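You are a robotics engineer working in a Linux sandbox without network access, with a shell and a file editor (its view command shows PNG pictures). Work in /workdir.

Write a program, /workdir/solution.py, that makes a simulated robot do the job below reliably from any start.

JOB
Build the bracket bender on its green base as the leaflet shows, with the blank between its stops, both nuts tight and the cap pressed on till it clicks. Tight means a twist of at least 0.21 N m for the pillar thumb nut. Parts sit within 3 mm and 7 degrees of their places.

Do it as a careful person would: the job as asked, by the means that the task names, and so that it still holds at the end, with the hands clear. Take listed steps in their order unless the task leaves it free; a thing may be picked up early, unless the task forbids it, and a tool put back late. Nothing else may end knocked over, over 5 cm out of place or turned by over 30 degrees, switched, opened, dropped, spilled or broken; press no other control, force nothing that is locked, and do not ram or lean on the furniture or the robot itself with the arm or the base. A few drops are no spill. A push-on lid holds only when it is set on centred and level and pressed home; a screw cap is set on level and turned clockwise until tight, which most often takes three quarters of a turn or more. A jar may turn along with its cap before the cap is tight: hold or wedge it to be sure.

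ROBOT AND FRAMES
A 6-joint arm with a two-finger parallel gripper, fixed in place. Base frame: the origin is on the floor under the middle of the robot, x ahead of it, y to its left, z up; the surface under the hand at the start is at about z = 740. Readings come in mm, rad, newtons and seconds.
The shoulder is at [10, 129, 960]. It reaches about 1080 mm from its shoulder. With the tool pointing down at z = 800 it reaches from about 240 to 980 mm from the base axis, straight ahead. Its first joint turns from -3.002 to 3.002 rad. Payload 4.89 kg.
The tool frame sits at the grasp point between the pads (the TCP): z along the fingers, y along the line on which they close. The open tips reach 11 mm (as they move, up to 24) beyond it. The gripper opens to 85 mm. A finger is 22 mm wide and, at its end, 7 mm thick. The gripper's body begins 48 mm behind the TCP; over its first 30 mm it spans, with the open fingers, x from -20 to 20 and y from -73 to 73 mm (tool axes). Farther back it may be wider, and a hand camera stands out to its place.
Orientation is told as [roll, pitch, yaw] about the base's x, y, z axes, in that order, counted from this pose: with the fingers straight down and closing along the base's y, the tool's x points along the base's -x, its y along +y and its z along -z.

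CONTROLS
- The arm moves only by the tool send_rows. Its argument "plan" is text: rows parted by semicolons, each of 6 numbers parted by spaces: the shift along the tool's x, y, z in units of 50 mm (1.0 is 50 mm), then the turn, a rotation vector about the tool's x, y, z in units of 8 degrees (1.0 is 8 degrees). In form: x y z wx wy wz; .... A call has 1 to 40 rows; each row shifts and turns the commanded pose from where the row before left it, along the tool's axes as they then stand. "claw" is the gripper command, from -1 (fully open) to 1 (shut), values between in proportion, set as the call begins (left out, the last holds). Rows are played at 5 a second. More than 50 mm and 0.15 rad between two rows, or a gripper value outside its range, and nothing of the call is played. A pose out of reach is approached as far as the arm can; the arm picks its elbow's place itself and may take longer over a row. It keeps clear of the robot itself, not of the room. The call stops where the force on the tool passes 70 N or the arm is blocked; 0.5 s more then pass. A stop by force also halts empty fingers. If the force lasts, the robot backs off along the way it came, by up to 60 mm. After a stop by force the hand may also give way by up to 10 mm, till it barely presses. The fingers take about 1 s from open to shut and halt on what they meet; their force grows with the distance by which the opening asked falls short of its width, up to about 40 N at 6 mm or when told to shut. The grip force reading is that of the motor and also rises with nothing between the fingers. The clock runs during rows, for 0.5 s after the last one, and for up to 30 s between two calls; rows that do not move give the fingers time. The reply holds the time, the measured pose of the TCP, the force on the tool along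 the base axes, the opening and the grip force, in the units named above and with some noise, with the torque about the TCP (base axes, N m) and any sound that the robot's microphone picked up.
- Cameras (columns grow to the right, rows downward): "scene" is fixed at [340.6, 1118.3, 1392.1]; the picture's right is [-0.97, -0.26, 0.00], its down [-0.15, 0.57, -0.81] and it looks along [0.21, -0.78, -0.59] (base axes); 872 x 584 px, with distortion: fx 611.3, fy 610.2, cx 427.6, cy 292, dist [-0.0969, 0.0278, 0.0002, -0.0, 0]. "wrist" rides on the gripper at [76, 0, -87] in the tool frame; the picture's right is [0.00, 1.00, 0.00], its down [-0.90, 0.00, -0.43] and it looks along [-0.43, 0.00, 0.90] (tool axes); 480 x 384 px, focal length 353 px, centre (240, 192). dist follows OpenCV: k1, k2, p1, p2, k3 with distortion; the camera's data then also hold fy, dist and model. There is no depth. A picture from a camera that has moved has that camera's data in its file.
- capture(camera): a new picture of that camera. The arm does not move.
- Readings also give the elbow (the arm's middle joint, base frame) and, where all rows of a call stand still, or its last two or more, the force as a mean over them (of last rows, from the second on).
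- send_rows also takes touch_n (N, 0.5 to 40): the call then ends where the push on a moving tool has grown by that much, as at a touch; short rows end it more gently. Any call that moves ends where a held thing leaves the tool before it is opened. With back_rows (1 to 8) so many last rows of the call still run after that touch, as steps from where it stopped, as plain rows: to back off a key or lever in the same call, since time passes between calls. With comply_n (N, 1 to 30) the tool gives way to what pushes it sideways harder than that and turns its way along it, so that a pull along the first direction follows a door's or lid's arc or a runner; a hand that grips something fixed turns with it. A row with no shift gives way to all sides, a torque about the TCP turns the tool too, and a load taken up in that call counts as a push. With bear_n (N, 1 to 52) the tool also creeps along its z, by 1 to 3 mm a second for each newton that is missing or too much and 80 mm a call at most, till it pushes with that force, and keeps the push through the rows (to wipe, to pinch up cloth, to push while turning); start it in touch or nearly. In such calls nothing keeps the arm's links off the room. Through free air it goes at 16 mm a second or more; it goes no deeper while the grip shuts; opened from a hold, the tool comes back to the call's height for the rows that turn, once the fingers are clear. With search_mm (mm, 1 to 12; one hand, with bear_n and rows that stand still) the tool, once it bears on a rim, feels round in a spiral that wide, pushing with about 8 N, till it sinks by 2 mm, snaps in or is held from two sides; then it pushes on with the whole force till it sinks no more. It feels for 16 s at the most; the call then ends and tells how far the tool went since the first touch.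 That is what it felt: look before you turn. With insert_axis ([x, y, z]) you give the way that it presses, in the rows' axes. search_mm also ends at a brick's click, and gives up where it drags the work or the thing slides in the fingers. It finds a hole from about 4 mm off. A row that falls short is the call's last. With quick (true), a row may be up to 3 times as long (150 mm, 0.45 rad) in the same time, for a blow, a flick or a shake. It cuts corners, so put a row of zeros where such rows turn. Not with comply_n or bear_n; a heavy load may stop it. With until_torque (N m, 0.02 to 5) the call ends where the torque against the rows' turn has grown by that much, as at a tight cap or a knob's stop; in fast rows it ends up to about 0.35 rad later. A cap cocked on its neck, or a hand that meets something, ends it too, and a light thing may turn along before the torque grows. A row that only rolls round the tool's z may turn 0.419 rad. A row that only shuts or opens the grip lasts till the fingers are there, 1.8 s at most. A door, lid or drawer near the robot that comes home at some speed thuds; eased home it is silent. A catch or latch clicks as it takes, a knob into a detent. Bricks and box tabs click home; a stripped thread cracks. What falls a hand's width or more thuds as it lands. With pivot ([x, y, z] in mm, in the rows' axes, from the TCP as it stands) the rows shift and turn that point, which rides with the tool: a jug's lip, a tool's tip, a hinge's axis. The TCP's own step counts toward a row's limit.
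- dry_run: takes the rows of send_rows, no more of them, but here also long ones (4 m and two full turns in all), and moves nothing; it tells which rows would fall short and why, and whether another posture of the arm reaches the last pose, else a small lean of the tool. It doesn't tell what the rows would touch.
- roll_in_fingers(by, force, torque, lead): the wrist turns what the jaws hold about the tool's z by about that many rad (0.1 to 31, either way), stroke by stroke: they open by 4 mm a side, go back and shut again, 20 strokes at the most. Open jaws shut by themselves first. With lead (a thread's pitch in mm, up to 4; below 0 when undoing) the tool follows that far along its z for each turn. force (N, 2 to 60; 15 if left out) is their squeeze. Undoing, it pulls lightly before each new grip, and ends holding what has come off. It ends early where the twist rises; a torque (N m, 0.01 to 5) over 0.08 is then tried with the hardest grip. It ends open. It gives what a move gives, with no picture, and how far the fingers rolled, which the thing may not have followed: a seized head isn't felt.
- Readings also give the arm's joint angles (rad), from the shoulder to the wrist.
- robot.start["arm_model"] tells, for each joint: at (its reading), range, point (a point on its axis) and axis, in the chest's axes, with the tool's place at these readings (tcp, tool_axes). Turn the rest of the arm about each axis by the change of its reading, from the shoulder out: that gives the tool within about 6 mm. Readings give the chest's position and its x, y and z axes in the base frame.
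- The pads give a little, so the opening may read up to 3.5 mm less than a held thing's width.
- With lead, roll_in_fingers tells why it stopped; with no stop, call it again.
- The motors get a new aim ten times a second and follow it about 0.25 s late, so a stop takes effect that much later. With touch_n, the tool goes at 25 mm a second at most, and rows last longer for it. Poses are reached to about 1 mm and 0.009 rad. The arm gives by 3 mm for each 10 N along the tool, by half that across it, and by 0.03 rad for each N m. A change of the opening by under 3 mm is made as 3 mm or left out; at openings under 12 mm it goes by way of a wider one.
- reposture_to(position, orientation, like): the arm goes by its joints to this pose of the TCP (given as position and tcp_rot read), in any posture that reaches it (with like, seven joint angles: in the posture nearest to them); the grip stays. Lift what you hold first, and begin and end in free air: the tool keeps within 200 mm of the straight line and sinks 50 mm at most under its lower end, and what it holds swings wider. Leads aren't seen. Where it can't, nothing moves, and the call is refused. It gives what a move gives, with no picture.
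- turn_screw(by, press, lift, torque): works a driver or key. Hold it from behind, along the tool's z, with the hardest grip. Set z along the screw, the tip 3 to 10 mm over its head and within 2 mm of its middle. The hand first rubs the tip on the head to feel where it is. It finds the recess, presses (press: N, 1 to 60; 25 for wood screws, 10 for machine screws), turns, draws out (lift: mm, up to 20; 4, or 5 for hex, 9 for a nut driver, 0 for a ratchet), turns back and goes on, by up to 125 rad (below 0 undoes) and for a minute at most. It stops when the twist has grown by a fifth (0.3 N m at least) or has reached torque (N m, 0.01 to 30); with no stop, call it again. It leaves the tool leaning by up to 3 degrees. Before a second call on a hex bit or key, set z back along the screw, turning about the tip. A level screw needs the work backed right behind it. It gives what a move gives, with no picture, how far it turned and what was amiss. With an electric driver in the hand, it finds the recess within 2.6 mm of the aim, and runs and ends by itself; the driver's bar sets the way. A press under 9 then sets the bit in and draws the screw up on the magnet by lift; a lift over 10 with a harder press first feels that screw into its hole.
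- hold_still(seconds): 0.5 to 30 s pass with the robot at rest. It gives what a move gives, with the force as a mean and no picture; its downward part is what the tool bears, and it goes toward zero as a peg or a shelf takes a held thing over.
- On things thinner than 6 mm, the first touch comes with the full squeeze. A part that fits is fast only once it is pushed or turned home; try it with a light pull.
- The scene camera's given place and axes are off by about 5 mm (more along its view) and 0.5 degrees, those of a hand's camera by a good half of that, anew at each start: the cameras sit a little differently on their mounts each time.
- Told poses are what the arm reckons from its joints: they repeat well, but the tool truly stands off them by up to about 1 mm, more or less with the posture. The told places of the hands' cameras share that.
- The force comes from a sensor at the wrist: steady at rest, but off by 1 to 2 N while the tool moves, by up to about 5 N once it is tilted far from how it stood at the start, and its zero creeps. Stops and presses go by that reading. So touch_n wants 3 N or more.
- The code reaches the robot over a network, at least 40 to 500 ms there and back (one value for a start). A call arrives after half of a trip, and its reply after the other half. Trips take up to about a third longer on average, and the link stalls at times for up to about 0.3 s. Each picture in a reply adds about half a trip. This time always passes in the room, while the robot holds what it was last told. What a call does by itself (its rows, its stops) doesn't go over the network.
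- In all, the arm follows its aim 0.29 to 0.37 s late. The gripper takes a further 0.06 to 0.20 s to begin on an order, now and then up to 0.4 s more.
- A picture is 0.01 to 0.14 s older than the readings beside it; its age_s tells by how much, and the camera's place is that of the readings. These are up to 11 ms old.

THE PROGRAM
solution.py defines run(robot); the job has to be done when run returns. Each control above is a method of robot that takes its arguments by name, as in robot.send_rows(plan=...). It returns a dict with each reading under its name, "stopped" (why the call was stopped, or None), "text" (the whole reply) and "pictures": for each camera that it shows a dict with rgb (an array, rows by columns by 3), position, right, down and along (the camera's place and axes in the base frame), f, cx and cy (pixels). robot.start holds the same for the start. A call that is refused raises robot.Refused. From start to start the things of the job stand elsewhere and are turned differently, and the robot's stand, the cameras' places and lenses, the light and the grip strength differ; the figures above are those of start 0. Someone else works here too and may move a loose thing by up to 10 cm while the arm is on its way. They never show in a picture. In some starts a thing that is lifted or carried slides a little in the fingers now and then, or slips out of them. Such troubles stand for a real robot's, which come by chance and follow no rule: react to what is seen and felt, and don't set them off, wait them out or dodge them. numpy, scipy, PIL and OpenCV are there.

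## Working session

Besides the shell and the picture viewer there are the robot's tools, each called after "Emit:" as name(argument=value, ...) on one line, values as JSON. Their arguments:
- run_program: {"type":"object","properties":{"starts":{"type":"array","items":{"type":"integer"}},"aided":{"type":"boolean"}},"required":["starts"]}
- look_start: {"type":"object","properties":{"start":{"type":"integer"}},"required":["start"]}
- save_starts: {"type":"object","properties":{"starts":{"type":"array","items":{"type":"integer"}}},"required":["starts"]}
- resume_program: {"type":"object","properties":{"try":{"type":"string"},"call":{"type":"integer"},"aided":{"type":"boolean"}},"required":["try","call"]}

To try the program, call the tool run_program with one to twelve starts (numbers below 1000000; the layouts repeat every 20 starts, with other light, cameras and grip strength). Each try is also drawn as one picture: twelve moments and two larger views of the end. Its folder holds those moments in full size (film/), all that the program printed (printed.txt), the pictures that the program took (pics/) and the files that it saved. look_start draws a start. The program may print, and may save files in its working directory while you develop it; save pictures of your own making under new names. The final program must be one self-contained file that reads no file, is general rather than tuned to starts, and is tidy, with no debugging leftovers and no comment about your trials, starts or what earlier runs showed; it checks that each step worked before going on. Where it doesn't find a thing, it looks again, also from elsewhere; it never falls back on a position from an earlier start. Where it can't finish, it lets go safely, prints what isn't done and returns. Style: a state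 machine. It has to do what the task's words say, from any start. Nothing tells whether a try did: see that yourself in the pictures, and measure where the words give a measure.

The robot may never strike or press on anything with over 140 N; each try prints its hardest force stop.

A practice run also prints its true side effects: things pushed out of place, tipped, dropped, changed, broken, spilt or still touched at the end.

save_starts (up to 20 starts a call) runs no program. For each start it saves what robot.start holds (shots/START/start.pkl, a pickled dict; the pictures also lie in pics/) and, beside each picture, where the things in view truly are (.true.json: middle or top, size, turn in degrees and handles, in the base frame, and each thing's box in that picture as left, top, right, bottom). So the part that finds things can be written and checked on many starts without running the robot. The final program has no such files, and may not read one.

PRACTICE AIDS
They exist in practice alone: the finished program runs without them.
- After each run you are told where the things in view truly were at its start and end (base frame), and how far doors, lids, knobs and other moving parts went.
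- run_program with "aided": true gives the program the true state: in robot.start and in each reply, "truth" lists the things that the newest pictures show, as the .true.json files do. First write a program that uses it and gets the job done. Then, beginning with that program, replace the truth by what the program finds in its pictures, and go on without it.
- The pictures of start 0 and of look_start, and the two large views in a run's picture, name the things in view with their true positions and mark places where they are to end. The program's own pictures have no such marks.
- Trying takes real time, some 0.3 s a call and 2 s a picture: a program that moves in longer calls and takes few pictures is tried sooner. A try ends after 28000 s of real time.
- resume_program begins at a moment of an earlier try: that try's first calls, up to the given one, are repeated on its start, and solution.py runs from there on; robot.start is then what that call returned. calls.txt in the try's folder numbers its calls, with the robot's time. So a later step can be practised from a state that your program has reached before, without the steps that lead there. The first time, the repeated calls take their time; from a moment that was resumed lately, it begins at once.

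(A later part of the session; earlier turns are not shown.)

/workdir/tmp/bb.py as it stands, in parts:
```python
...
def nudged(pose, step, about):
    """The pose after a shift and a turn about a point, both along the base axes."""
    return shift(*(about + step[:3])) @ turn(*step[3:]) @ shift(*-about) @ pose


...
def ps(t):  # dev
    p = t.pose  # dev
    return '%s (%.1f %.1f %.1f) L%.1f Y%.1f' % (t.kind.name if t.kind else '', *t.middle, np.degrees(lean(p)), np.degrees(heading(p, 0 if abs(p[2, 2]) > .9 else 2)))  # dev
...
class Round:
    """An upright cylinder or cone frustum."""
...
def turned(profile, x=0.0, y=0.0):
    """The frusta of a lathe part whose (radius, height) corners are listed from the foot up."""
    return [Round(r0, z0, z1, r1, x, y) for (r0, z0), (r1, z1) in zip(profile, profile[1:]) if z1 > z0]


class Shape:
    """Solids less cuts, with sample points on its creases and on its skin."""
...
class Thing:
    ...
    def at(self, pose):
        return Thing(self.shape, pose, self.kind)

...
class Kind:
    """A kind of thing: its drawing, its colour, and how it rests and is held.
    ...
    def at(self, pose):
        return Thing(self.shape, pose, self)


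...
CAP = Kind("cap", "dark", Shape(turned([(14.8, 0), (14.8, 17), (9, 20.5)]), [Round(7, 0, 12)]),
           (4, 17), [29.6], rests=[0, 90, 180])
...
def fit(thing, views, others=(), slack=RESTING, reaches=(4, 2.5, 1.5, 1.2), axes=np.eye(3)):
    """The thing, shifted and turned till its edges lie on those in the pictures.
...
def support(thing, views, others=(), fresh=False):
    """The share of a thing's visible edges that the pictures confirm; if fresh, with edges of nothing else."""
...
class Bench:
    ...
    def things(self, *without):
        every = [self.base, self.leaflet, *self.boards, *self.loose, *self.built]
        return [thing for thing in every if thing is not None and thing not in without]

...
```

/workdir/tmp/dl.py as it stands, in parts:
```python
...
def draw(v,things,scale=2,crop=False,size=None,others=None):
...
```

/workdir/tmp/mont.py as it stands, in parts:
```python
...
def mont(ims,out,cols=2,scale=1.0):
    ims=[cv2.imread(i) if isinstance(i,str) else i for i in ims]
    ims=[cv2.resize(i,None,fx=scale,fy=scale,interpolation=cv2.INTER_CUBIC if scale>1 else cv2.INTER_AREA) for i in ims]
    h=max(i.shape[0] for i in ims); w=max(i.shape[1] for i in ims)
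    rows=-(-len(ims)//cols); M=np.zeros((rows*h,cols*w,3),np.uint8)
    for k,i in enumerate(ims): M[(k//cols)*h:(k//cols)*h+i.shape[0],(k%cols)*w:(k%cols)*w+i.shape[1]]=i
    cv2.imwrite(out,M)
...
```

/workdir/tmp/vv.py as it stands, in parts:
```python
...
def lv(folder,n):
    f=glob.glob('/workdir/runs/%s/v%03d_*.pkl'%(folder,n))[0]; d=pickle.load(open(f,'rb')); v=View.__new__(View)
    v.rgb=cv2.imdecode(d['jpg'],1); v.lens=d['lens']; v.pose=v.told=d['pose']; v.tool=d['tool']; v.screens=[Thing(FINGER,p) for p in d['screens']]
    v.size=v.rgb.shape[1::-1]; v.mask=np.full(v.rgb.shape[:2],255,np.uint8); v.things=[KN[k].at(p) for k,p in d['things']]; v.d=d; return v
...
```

```bash
cd /workdir; cut -c1-330 runs/016_start22/log.txt | grep -v "^  \[v"; grep -A1 roll_in runs/016_start22/replies.txt | sed 's/joint angles.*chest axes: [^|]*|//' | cut -c1-500
```

```text
CHOOSE t=681 cpu=1 call=281 washer -90.00
  plan washer (598.3 8.9 758.7) L0.0 Y-89.6 tilt 0.00 slant None open 42 room 12.00 lean 0.00 short 0.00 load [-0.   -0.   23.82]
AIM t=681 cpu=1 call=281 washer -90.00
  aim washer (598.2 9.0 758.7) L0.0 Y-89.6 0.79 (-0.14 -0.14 -0.00 | 0.0 -0.0 -0.0)
TAKE t=686 cpu=1 call=283 washer -90.00
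  at (-0.04 -0.19 1.15 | 0.4 0.0 -0.3) 42.40
  shut 27.60 28.40 [0.6, 0.4, 0.9]
  lifted 27.60 [1.1, 0.4, -0.3] [-0.04, 0.15, -0.01]
BRING t=696 cpu=1 call=287 washer -90.00
  load * 0.75 [-0.44  0.01 -0.3 ] [ 0.   -0.01  0.  ] 27.60
  load   0.74 [-0.1   0.01 -0.99] [ 0. -0.  0.] 27.60
  load   0.81 [-2.37  0.01  2.03] [ 0.   -3.67  0.  ] 27.60
  stack 0.78 (-0.32 0.24 0.02 | -0.0 -0.0 -0.0) far 0.78 (-0.42 0.42 -0.00 | -0.0 -0.0 0.1)
INSERT t=701 cpu=2 call=289 washer -90.00
  start False (-0.70 -0.34 -0.04 | 0.1 -0.1 0.1)
  bottom False [0.08 0.42 1.94] 0.85 [0.2, -0.2, 0.1]
RELEASE t=710 cpu=2 call=292 washer -90.00
CHECK t=713 cpu=2 call=294 washer -90.00
  stack 0.78 (-0.11 -0.42 0.04 | -0.0 -0.0 -0.0) far 0.73 (0.41 -0.51 0.03 | -0.0 -0.0 -0.2)
  check 0.85 (0.07 0.03 0.06 | -0.0 -0.0 0.0) raised 0.88 (0.12 0.00 0.18 | -0.8 -1.8 0.0)
CHOOSE t=715 cpu=2 call=296 washer 90.00
  plan washer (526.6 8.9 758.4) L0.0 Y-90.8 tilt 0.00 slant None open 42 room 12.00 lean 0.00 short 0.00 load [ 0.    0.   23.82]
AIM t=715 cpu=2 call=296 washer 90.00
  aim washer (526.3 9.1 758.4) L0.0 Y-90.8 0.79 (-0.18 -0.26 0.00 | 0.0 -0.0 -0.0)
TAKE t=720 cpu=2 call=298 washer 90.00
  at (0.44 0.47 -0.08 | -0.3 0.0 0.1) 42.40
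  shut 27.20 28.50 [0.6, 0.1, 0.7]
  lifted 27.20 [0.7, 0.2, 0.3] [-0.01, 0.09, -0.03]
BRING t=730 cpu=2 call=302 washer 90.00
  load   0.54 [-0.31 -0.01 -0.21] [-0.  0. -0.] 27.20
  load * 0.74 [-0.31 -0.05 -1.2 ] [ 0.  0. -0.] 27.20
  load   0.76 [-2.78 -0.2   1.87] [-0.   -4.48 -0.  ] 27.20
  stack 0.59 (0.04 0.03 0.01 | -0.0 -0.0 0.0) far 0.53 (-0.38 -0.02 0.02 | -0.0 -0.0 0.0)
INSERT t=735 cpu=2 call=304 washer 90.00
  start False (-0.37 -0.11 -0.56 | -0.1 -0.3 -0.3)
  bottom False [ 0.39 -0.38  0.76] 0.00 [-0.7, -1.1, 6.3]
RELEASE t=745 cpu=2 call=307 washer 90.00
CHECK t=748 cpu=2 call=309 washer 90.00
  stack 0.57 (-0.06 0.08 0.00 | -0.0 -0.0 -0.1) far 0.52 (-0.35 0.06 0.02 | -0.0 -0.0 -0.1)
  check 0.82 (0.22 -0.13 0.18 | 0.0 -0.0 0.0) raised 0.85 (-0.03 -0.13 1.17 | 0.1 -0.9 0.0)
CHOOSE t=750 cpu=3 call=311 nut -90.00
  plan nut (598.6 -47.3 757.2) L0.0 Y-89.1 tilt 0.00 slant None open 42 room 12.00 lean 0.00 short 0.00 load [ 0.    0.   29.77]
AIM t=750 cpu=3 call=311 nut -90.00
  aim nut (598.3 -47.2 757.2) L0.0 Y-89.1 0.74 (-0.13 -0.29 -0.00 | 0.0 0.0 0.0)
TAKE t=755 cpu=3 call=313 nut -90.00
  at (0.08 -0.06 0.27 | 0.1 0.0 0.2) 42.40
  shut 27.60 28.70 [0.7, 0.0, 0.7]
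  lifted 27.60 [0.0, -0.2, -1.0] [0.01, -0.02, -0.01]
BRING t=766 cpu=3 call=317 nut -90.00
  load * 0.64 [-0.3   0.04 -0.15] [-0.  0.  0.] 27.60
  load   0.63 [ 0.05  0.05 -0.73] [0. 0. 0.] 27.60
  load   0.65 [-1.24 -0.02  0.97] [-0.   -0.86 -0.  ] 27.60
  stack 0.79 (0.12 0.11 0.01 | -0.0 -0.0 0.1) far 0.74 (0.54 0.15 0.01 | -0.0 -0.0 0.1)
INSERT t=771 cpu=3 call=319 nut -90.00
  start False (0.66 -0.13 0.39 | -0.1 -0.2 -0.2)
  bottom True [0.13 0.16 7.8 ] 0.00 [0.0, -0.4, 1.2]
TIGHTEN t=778 cpu=3 call=322 nut -90.00
  roll [ 0.99 -1.64  5.6 ] 41.60 {'stopped': None, 'time_s': 843.9, 'ft_force': [0.3, 0.0, 0.2], 'mean force': [0.2, -0.08, 0.05], 'ft_torque': [-0.01, 0.03, -0.01], 'width': 41.6, 'grip_force': 0.0, 'fingers rolled': 18.326, 'strokes': 7}
  roll [ 0.69 -1.94  3.4 ] 41.60 {'stopped': None, 'time_s': 907.4, 'ft_force': [0.8, -0.1, 0.5], 'mean force': [0.73, -0.16, 0.32], 'ft_torque': [0.04, 0.11, -0.02], 'width': 41.6, 'grip_force': 0.0, 'fingers rolled': 15.708, 'strokes': 6}
  roll [-0.14  0.06  2.91] 41.60 {'stopped': 'the twist at the wrist rose to the torque asked for', 'time_s': 943.5, 'ft_force': [0.5, -0.7, -0.4], 'mean force': [0.48, -0.43, -0.13], 'ft_torque': [0.1, 0.06, 0.0], 'width': 41.6, 'grip_force': 0.1, 'fingers rolled': 3.997, 'strokes': 4}
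RELEASE t=944 cpu=3 call=325 nut -90.00
CHECK t=946 cpu=3 call=327 nut -90.00
  stack 0.79 (-0.12 -0.35 0.03 | -0.0 0.0 -0.0) far 0.80 (-0.08 -0.34 0.03 | -0.0 0.0 0.1)
  check 0.71 (-0.40 -0.01 -0.16 | 0.0 -0.0 -0.0) raised 0.70 (-0.03 -0.03 -0.58 | -0.0 -0.5 -0.0)
CHOOSE t=948 cpu=4 call=329 nut 90.00
  plan nut (526.6 -47.3 757.2) L0.0 Y-88.7 tilt 0.00 slant None open 42 room 12.00 lean 0.00 short 0.00 load [ 0.   -0.   29.77]
AIM t=948 cpu=4 call=329 nut 90.00
  aim nut (526.7 -47.0 757.2) L0.0 Y-88.7 0.75 (-0.30 0.09 -0.00 | 0.0 0.0 -0.0)
TAKE t=954 cpu=4 call=331 nut 90.00
  at (0.54 -0.14 -0.99 | 0.1 0.1 0.0) 42.40
  shut 27.20 28.40 [1.0, 0.3, 1.0]
  lifted 27.20 [0.7, -0.5, -0.3] [0.06, 0.09, -0.01]
BRING t=964 cpu=4 call=335 nut 90.00
  load * 0.61 [-0.4  -0.05 -0.12] [ 0.01  0.   -0.  ] 27.20
  load   0.59 [-0.03 -0.03 -0.77] [ 0.  0. -0.] 27.20
  load   0.63 [-1.44 -0.09  1.13] [ 0.   -0.82 -0.  ] 27.20
  stack 0.62 (0.15 0.08 0.01 | -0.0 -0.0 0.0) far 0.51 (-0.54 0.06 0.00 | 0.0 0.0 -0.0)
INSERT t=969 cpu=4 call=337 nut 90.00
  start False (-0.53 0.42 0.64 | 0.2 0.2 0.1)
  bottom True [-0.14  0.17  7.77] 0.00 [0.9, -0.2, 0.4]
TIGHTEN t=977 cpu=4 call=340 nut 90.00
  roll [ 1.42 -1.63  4.66] 41.60 {'stopped': None, 'time_s': 1041.7, 'ft_force': [1.4, -0.6, 0.6], 'mean force': [1.49, -0.47, 0.66], 'ft_torque': [0.09, 0.19, -0.03], 'width': 41.6, 'grip_force': 0.1, 'fingers rolled': 18.326, 'strokes': 7}
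  roll [ 1.22 -1.33  3.78] 41.60 {'stopped': None, 'time_s': 1103.8, 'ft_force': [-0.2, -0.6, 0.2], 'mean force': [0.04, -0.43, 0.26], 'ft_torque': [0.08, -0.04, -0.03], 'width': 41.6, 'grip_force': 0.2, 'fingers rolled': 15.708, 'strokes': 6}
  roll [0.52 0.68 3.16] 41.60 {'stopped': 'the twist at the wrist rose to the torque asked for', 'time_s': 1139.7, 'ft_force': [-0.2, 0.2, 0.3], 'mean force': [0.1, 0.05, 0.03], 'ft_torque': [-0.02, -0.03, -0.03], 'width': 41.6, 'grip_force': 0.1, 'fingers rolled': 3.997, 'strokes': 4}
RELEASE t=1140 cpu=4 call=343 nut 90.00
CHECK t=1142 cpu=4 call=345 nut 90.00
  stack 0.53 (-0.11 -0.02 0.00 | -0.0 0.0 -0.1) far 0.53 (-0.11 -0.02 0.00 | -0.0 0.0 -0.1)
  check 0.71 (-0.37 0.09 -0.13 | -0.0 -0.0 0.0) raised 0.71 (-0.22 -0.14 -0.66 | -0.9 0.1 -0.0)
CHOOSE t=1144 cpu=5 call=347 cap 0
  plan cap (519.7 186.0 754.5) L14.2 Y-22.7 tilt 0.00 slant None open 43.60 room 11.37 lean 14.22 short 0.00 load [-0.    0.   27.67]
AIM t=1144 cpu=5 call=347 cap 0
  aim cap (519.5 185.3 754.5) L14.2 Y-27.9 0.56 (-0.06 -0.85 -0.16 | -0.7 1.0 -5.0)
TAKE t=1151 cpu=5 call=349 cap 0
  at (-0.31 0.25 0.06 | -0.1 -0.0 0.1) 43.60
  shut 26.40 29.30 [0.4, -0.2, 0.6]
  lifted 26.40 [0.8, -0.1, 1.0] [0.08, 0.1, -0.06]
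BRING t=1161 cpu=5 call=353 cap 0
  load * 0.49 [ 0.12 -0.04  0.12] [0.   0.01 0.  ] 29.60
  load   0.53 [ 0.1  -0.07  1.26] [-0.01  0.    0.  ] 29.60
  load   0.63 [ 0.93 -0.06 -1.67] [-0.02 13.68  0.02] 29.60
  stack 0.71 (0.14 0.05 -0.00 | -0.0 -0.0 0.0) far 0.68 (0.09 -0.02 0.00 | -0.0 -0.0 -0.1)
  guide punch 0.28 (-0.02 0.03 0.00 | 0.0 0.0 -0.1)
INSERT t=1167 cpu=6 call=355 cap 0
  start False (0.18 -0.12 -0.03 | 0.2 -0.2 0.1)
  bottom True [ 1.86  0.33 11.04] 0.00 [2.8, 0.9, 0.5]
  bear [0.7, 0.0, 2.1] {'stopped': 'stopped in row 5: it sank and bears again, or is held from two sides; the commanded pose is now the measured one', 'the tool went since the first touch': [1.1, 0.2, -7.6]}
  SEARCH [2.76 0.53 3.55]
PRESS t=1179 cpu=6 call=360 cap 0
  cap top True [0.25 0.58 6.66] None
  bear [-3.1, -1.9, 15.9] {'stopped': None, 'heard': 'snap'}
  cap pressed 15 snap [-0.65 -0.72  1.67]
  bear [-4.6, -2.5, 24.7] {'stopped': None}
  cap pressed 25  [-1.15 -0.82  1.47]
  bear [-3.3, -0.6, 34.8] {'stopped': None}
  cap pressed 35  [-1.05 -0.72  1.46]
RELEASE t=1202 cpu=6 call=371 cap 0
CHECK t=1205 cpu=6 call=373 cap 0
  stack 0.82 (-0.11 -0.21 -0.00 | -0.0 0.0 0.0) far 0.80 (-0.08 -0.38 -0.01 | 0.0 0.0 0.0)
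  guide punch 0.35 (-0.04 -0.26 0.00 | -0.0 -0.0 0.1)
  check 0.65 (0.21 -0.06 0.12 | -0.0 0.0 -0.0) raised 0.68 (-0.32 -0.07 0.96 | 0.1 2.0 0.0)
CHOOSE t=1207 cpu=6 call=375
FINISH t=1207 cpu=6 call=375
323 roll_in_fingers {'by': 20, 'force': 15, 'torque': 0.3, 'lead': 1.25}
   time_s: 843.9 | position: [519.8, 361.1, 866.5] | tcp_rot: [-0.014, -0.012, -2.283] | ft_force: [0.3, 0.0, 0.2] | mean force: [0.2, -0.08, 0.05] | ft_torque: [-0.01, 0.03, -0.01] | width: 41.6 | grip_force: 0.0 |  fingers rolled: 18.326 | strokes: 7
324 roll_in_fingers {'by': 20, 'force': 15, 'torque': 0.3, 'lead': 1.25}
   time_s: 907.4 | position: [519.5, 360.8, 864.3] | tcp_rot: [-0.007, -0.005, -2.283] | ft_force: [0.8, -0.1, 0.5] | mean force: [0.73, -0.16, 0.32] | ft_torque: [0.04, 0.11, -0.02] | width: 41.6 | grip_force: 0.0 |  fingers rolled: 15.708 | strokes: 6
325 roll_in_fingers {'by': 20, 'force': 15, 'torque': 0.3, 'lead': 1.25}
   time_s: 943.5 | position: [519.4, 360.7, 863.8] | tcp_rot: [0.007, 0.01, 0.318] | ft_force: [0.5, -0.7, -0.4] | mean force: [0.48, -0.43, -0.13] | ft_torque: [0.1, 0.06, 0.0] | width: 41.6 | grip_force: 0.1 |  fingers rolled: 3.997 | strokes: 4 | stopped: the twist at the wrist rose to the torque asked for
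--
341 roll_in_fingers {'by': 20, 'force': 15, 'torque': 0.3, 'lead': 1.25}
   time_s: 1041.7 | position: [699.1, 375.6, 866.8] | tcp_rot: [-0.002, 0.003, -2.277] | ft_force: [1.4, -0.6, 0.6] | mean force: [1.49, -0.47, 0.66] | ft_torque: [0.09, 0.19, -0.03] | width: 41.6 | grip_force: 0.1 |  fingers rolled: 18.326 | strokes: 7
342 roll_in_fingers {'by': 20, 'force': 15, 'torque': 0.3, 'lead': 1.25}
   time_s: 1103.8 | position: [698.9, 375.9, 865.9] | tcp_rot: [0.014, -0.005, -2.281] | ft_force: [-0.2, -0.6, 0.2] | mean force: [0.04, -0.43, 0.26] | ft_torque: [0.08, -0.04, -0.03] | width: 41.6 | grip_force: 0.2 |  fingers rolled: 15.708 | strokes: 6
343 roll_in_fingers {'by': 20, 'force': 15, 'torque': 0.3, 'lead': 1.25}
   time_s: 1139.7 | position: [698.9, 375.8, 865.3] | tcp_rot: [-0.012, -0.007, 0.288] | ft_force: [-0.2, 0.2, 0.3] | mean force: [0.1, 0.05, 0.03] | ft_torque: [-0.02, -0.03, -0.03] | width: 41.6 | grip_force: 0.1 |  fingers rolled: 3.997 | strokes: 4 | stopped: the twist at the wrist rose to the torque asked for
```

View /workdir/runs/016_start22/film.png

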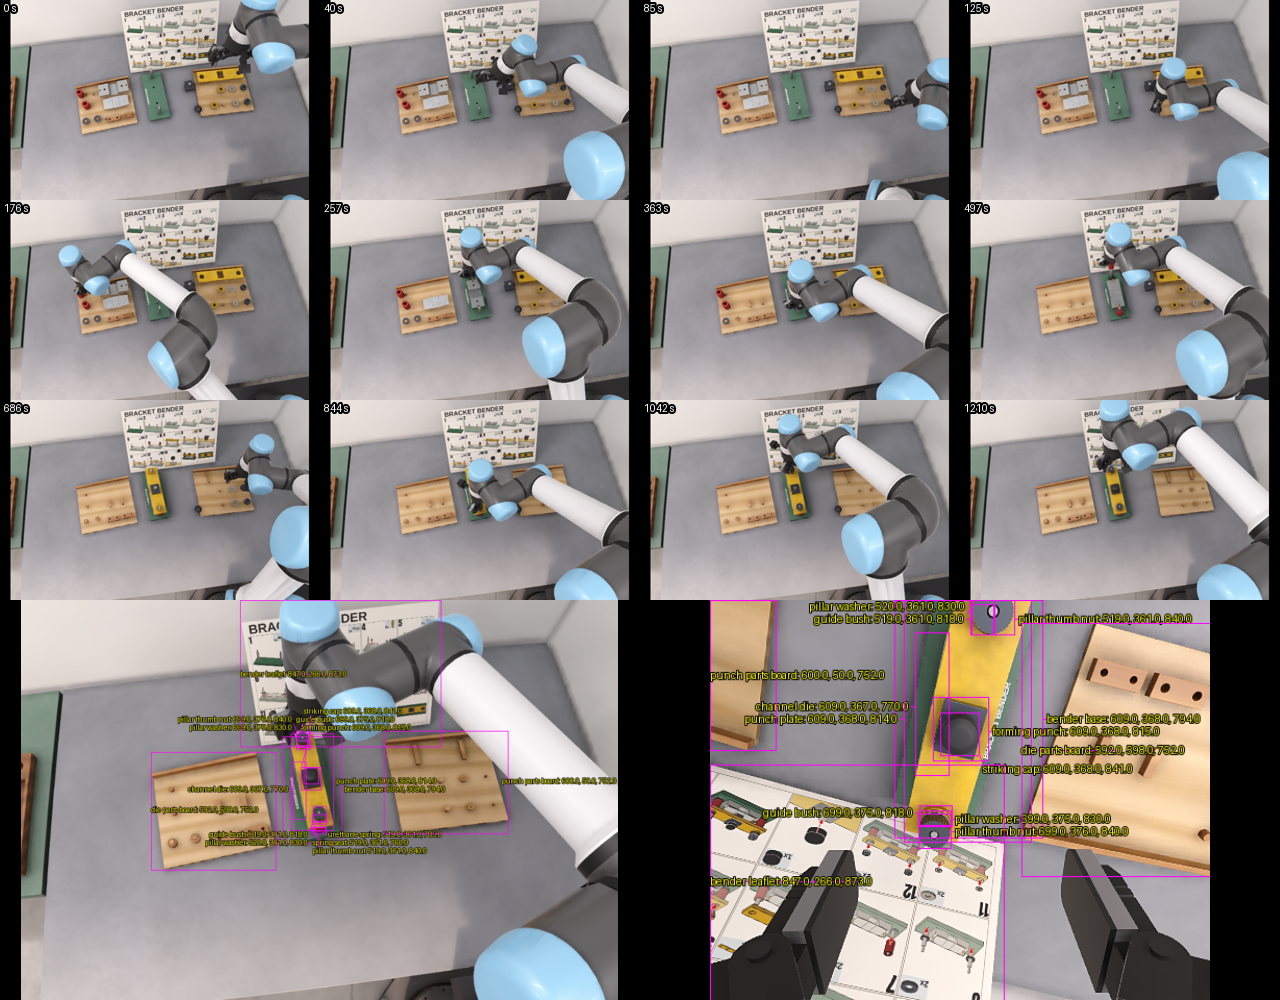

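```bash
cd /workdir/tmp; ls ../runs/016_start22/*.pkl | tail -8; python vv.py 016_start22 6 420 13 14 15 crop both
```

```text
../runs/016_start22/v008_load.pkl
../runs/016_start22/v009_check.pkl
../runs/016_start22/v010_aim.pkl
../runs/016_start22/v011_load.pkl
../runs/016_start22/v012_check.pkl
../runs/016_start22/v013_aim.pkl
../runs/016_start22/v014_load.pkl
../runs/016_start22/v015_check.pkl
```

View /workdir/tmp/a.png

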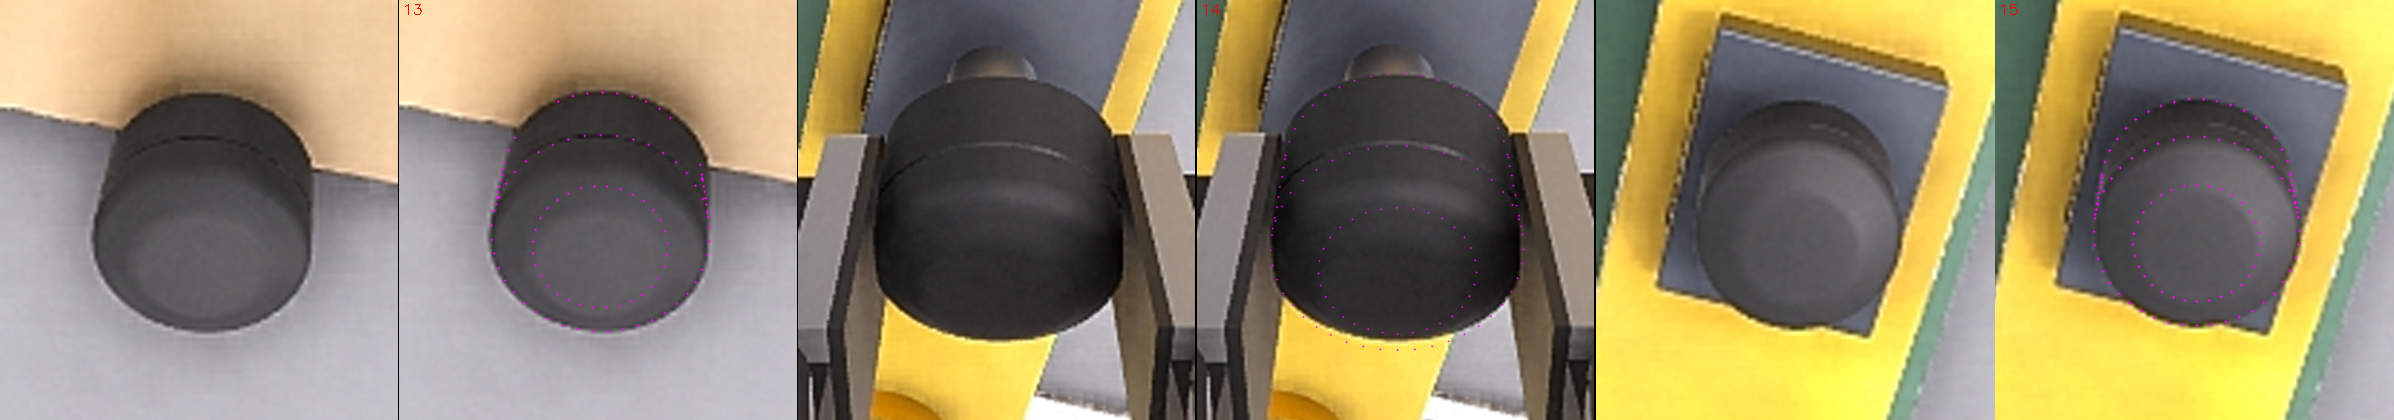

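```bash
cd /workdir/tmp
cat > t33.py <<'E'
from vv import *
import ts
ims=[]
def cap(seam,sh,top,h,rs=14.8): return Kind("cap","dark",Shape(turned([(14.8,0),(14.8,seam),(14.2,seam),(14.2,seam+.4),(rs,seam+.4),(rs,sh),(top,h)]),[Round(7,0,12)]))
V=[lv('016_start22',n) for n in (13,14,15)]
for K in (CAP,cap(11.8,16.8,8.3,20.7)):
  for v in V:
    t=K.at(v.things[-1].pose)
    best=max((fit(t.at(nudged(t.pose,np.r_[0,0,0,v.tool[:3,1]*a],t.middle)),[v],[],(3,3,.5,.2,.2,.2),(4,3,2,1.5,1.2)) for a in (-.3,-.15,0,.15,.3)),key=lambda g:support(g,[v]))
    print(ps(best),support(best,[v]),support(t,[v]))
    ims.append(draw(v,[best],4,crop=15,size=330))
mont(ims,'a.png',6)
E
python t33.py
```

```text
cap (519.3 185.7 754.8) lean 27.5 yaw 93.7 0.7357242215816961 0.5467786784228927
cap (608.4 370.0 865.5) lean 13.9 yaw 19.4 0.6470803184868357 0.45479351083352076
cap (609.6 368.8 839.2) lean 2.2 yaw 19.4 0.6880411636257935 0.6504759718474438
cap (519.4 185.8 755.2) lean 26.7 yaw 90.5 0.49562712454545454 0.35682820482822564
cap (608.2 370.0 865.8) lean 13.4 yaw 19.4 0.4769236729603108 0.3262838369463687
cap (609.5 368.9 839.4) lean 2.3 yaw 19.4 0.5123829461537777 0.48161114620564227
```

View /workdir/tmp/a.png

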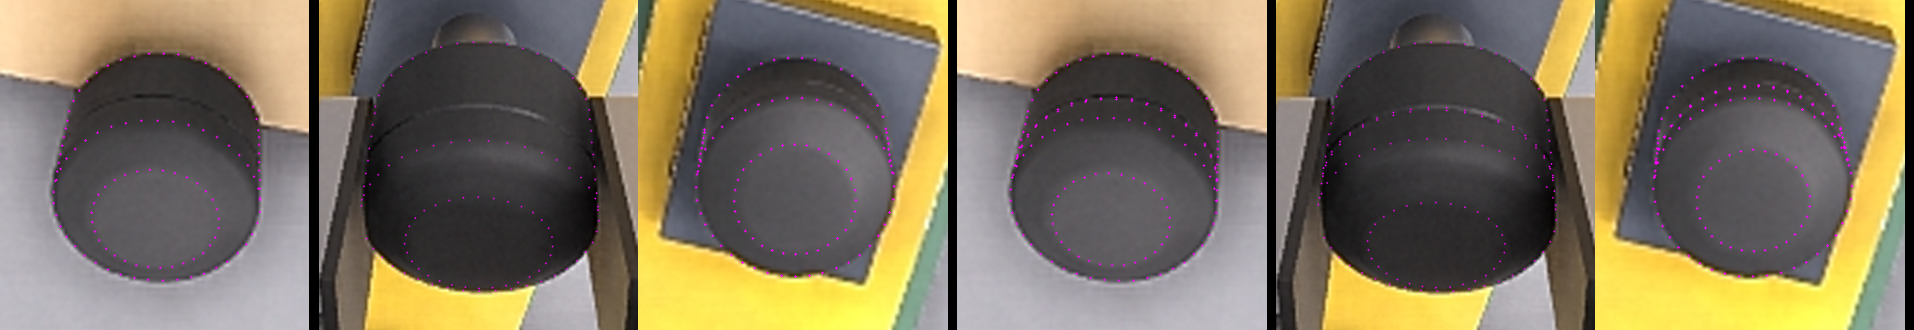

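```bash
cd /workdir; grep -h "^  aim" runs/01[3456]_*/log.txt | sed -E 's/^  aim ([a-z ]+) \(.*Y[-0-9.]+ ([0-9.]+) .*/\1 \2/' | awk '{k=$1; if($2=="seat"){k="seat";v=$3}else v=$2; a[k]=a[k]" "v} END{for(k in a)print k,a[k]}'; echo; grep -h "^  found" runs/015_*/log.txt | sed -E 's/^  found ([a-z ]+) \(.*Y[-0-9.]+ ([0-9.]+).*/\1 \2/' | awk '{k=$1; if($2=="seat"){k="seat";v=$3}else v=$2; a[k]=a[k]" "v} END{for(k in a)print k,a[k]}'; echo; grep -h "  load \*" runs/01[56]_*/log.txt | awk '{printf "%s ", $3}'; echo;  grep -hE "^CHECK|  check " runs/015_*/log.txt | awk '/^CHECK/{k=$5} /check /{a[k]=a[k]" "$2} END{for(k in a)print k,a[k]}'
```

```text
cap  0.56
nut  0.75 0.73 0.74 0.75
washer  0.80 0.81 0.76 0.76 0.78 0.81 0.79 0.79
dowel  0.72 0.73 0.72 0.72 0.69 0.72 0.73 0.63 0.66 0.64 0.71 0.78 0.62 0.68 0.75 0.70
punch  0.54 0.51 0.60
die  0.51 0.47 0.47 0.47 0.48 0.64 0.59 0.62
plate  0.63 0.63 0.58
seat  0.77 0.75 0.77 0.77 0.75 0.75 0.76 0.77
bush  0.63 0.59 0.51 0.52 0.57 0.58
blank  0.90 0.93 0.65 0.93
spring  0.82 0.82 0.85 0.82 0.78 0.80 0.81 0.83
stop  0.63 0.64 0.62 0.75 0.59 0.62 0.74 0.76 0.65 0.62 0.69 0.70

cap  0.56 0.64 0.78
washer  0.75 0.75 0.73 0.70 0.76 0.73
nut  0.87 0.87 0.59 0.62 0.82 0.81 0.92 0.89
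dowel  0.77 0.72 0.70 0.66 0.75 0.66
punch  0.73 0.61 0.73
die  0.76 0.62 0.73
plate  0.80 0.73 0.80
seat  0.77 0.76 0.69 0.68 0.77 0.73
bush  0.72 0.78 0.62 0.60 0.79 0.71
blank  0.84 0.80 0.86
spring  0.86 0.74 0.72 0.72 0.78 0.82
stop  0.64 0.64 0.61 0.60 0.62 0.58

0.75 0.75 0.53 0.72 0.76 0.80 0.68 0.72 0.67 0.41 0.30 0.59 0.57 0.55 0.71 0.75 0.64 0.60 0.69 0.62 0.49 0.64 0.62 0.84 0.62 0.64 0.72 0.33 0.26 0.48 0.49 0.45 0.64 0.69 0.68 0.65 0.47 0.61 0.68 0.69 0.67 0.70 0.44 0.80 0.26 0.58 0.53 0.40 0.72 0.76 0.75 0.74 0.64 0.61 0.49 
nut  0.11 0.08 0.27 0.23
washer  0.81 0.50 0.37 0.63 0.17 0.25 0.76
dowel  0.73 0.73 0.58 0.61 0.67 0.62
punch  0.52 0.46 0.50
die  0.63 0.63 0.64
plate  0.52 0.50 0.49
bush  0.54 0.55 0.46 0.45 0.50 0.50
blank  0.87 0.77 0.85
spring  0.80 0.72 0.77 0.81 0.70 0.58 0.60 0.71 0.75 0.65 0.73 0.74
stop  0.73 0.71 0.67 0.56 0.70 0.60
```

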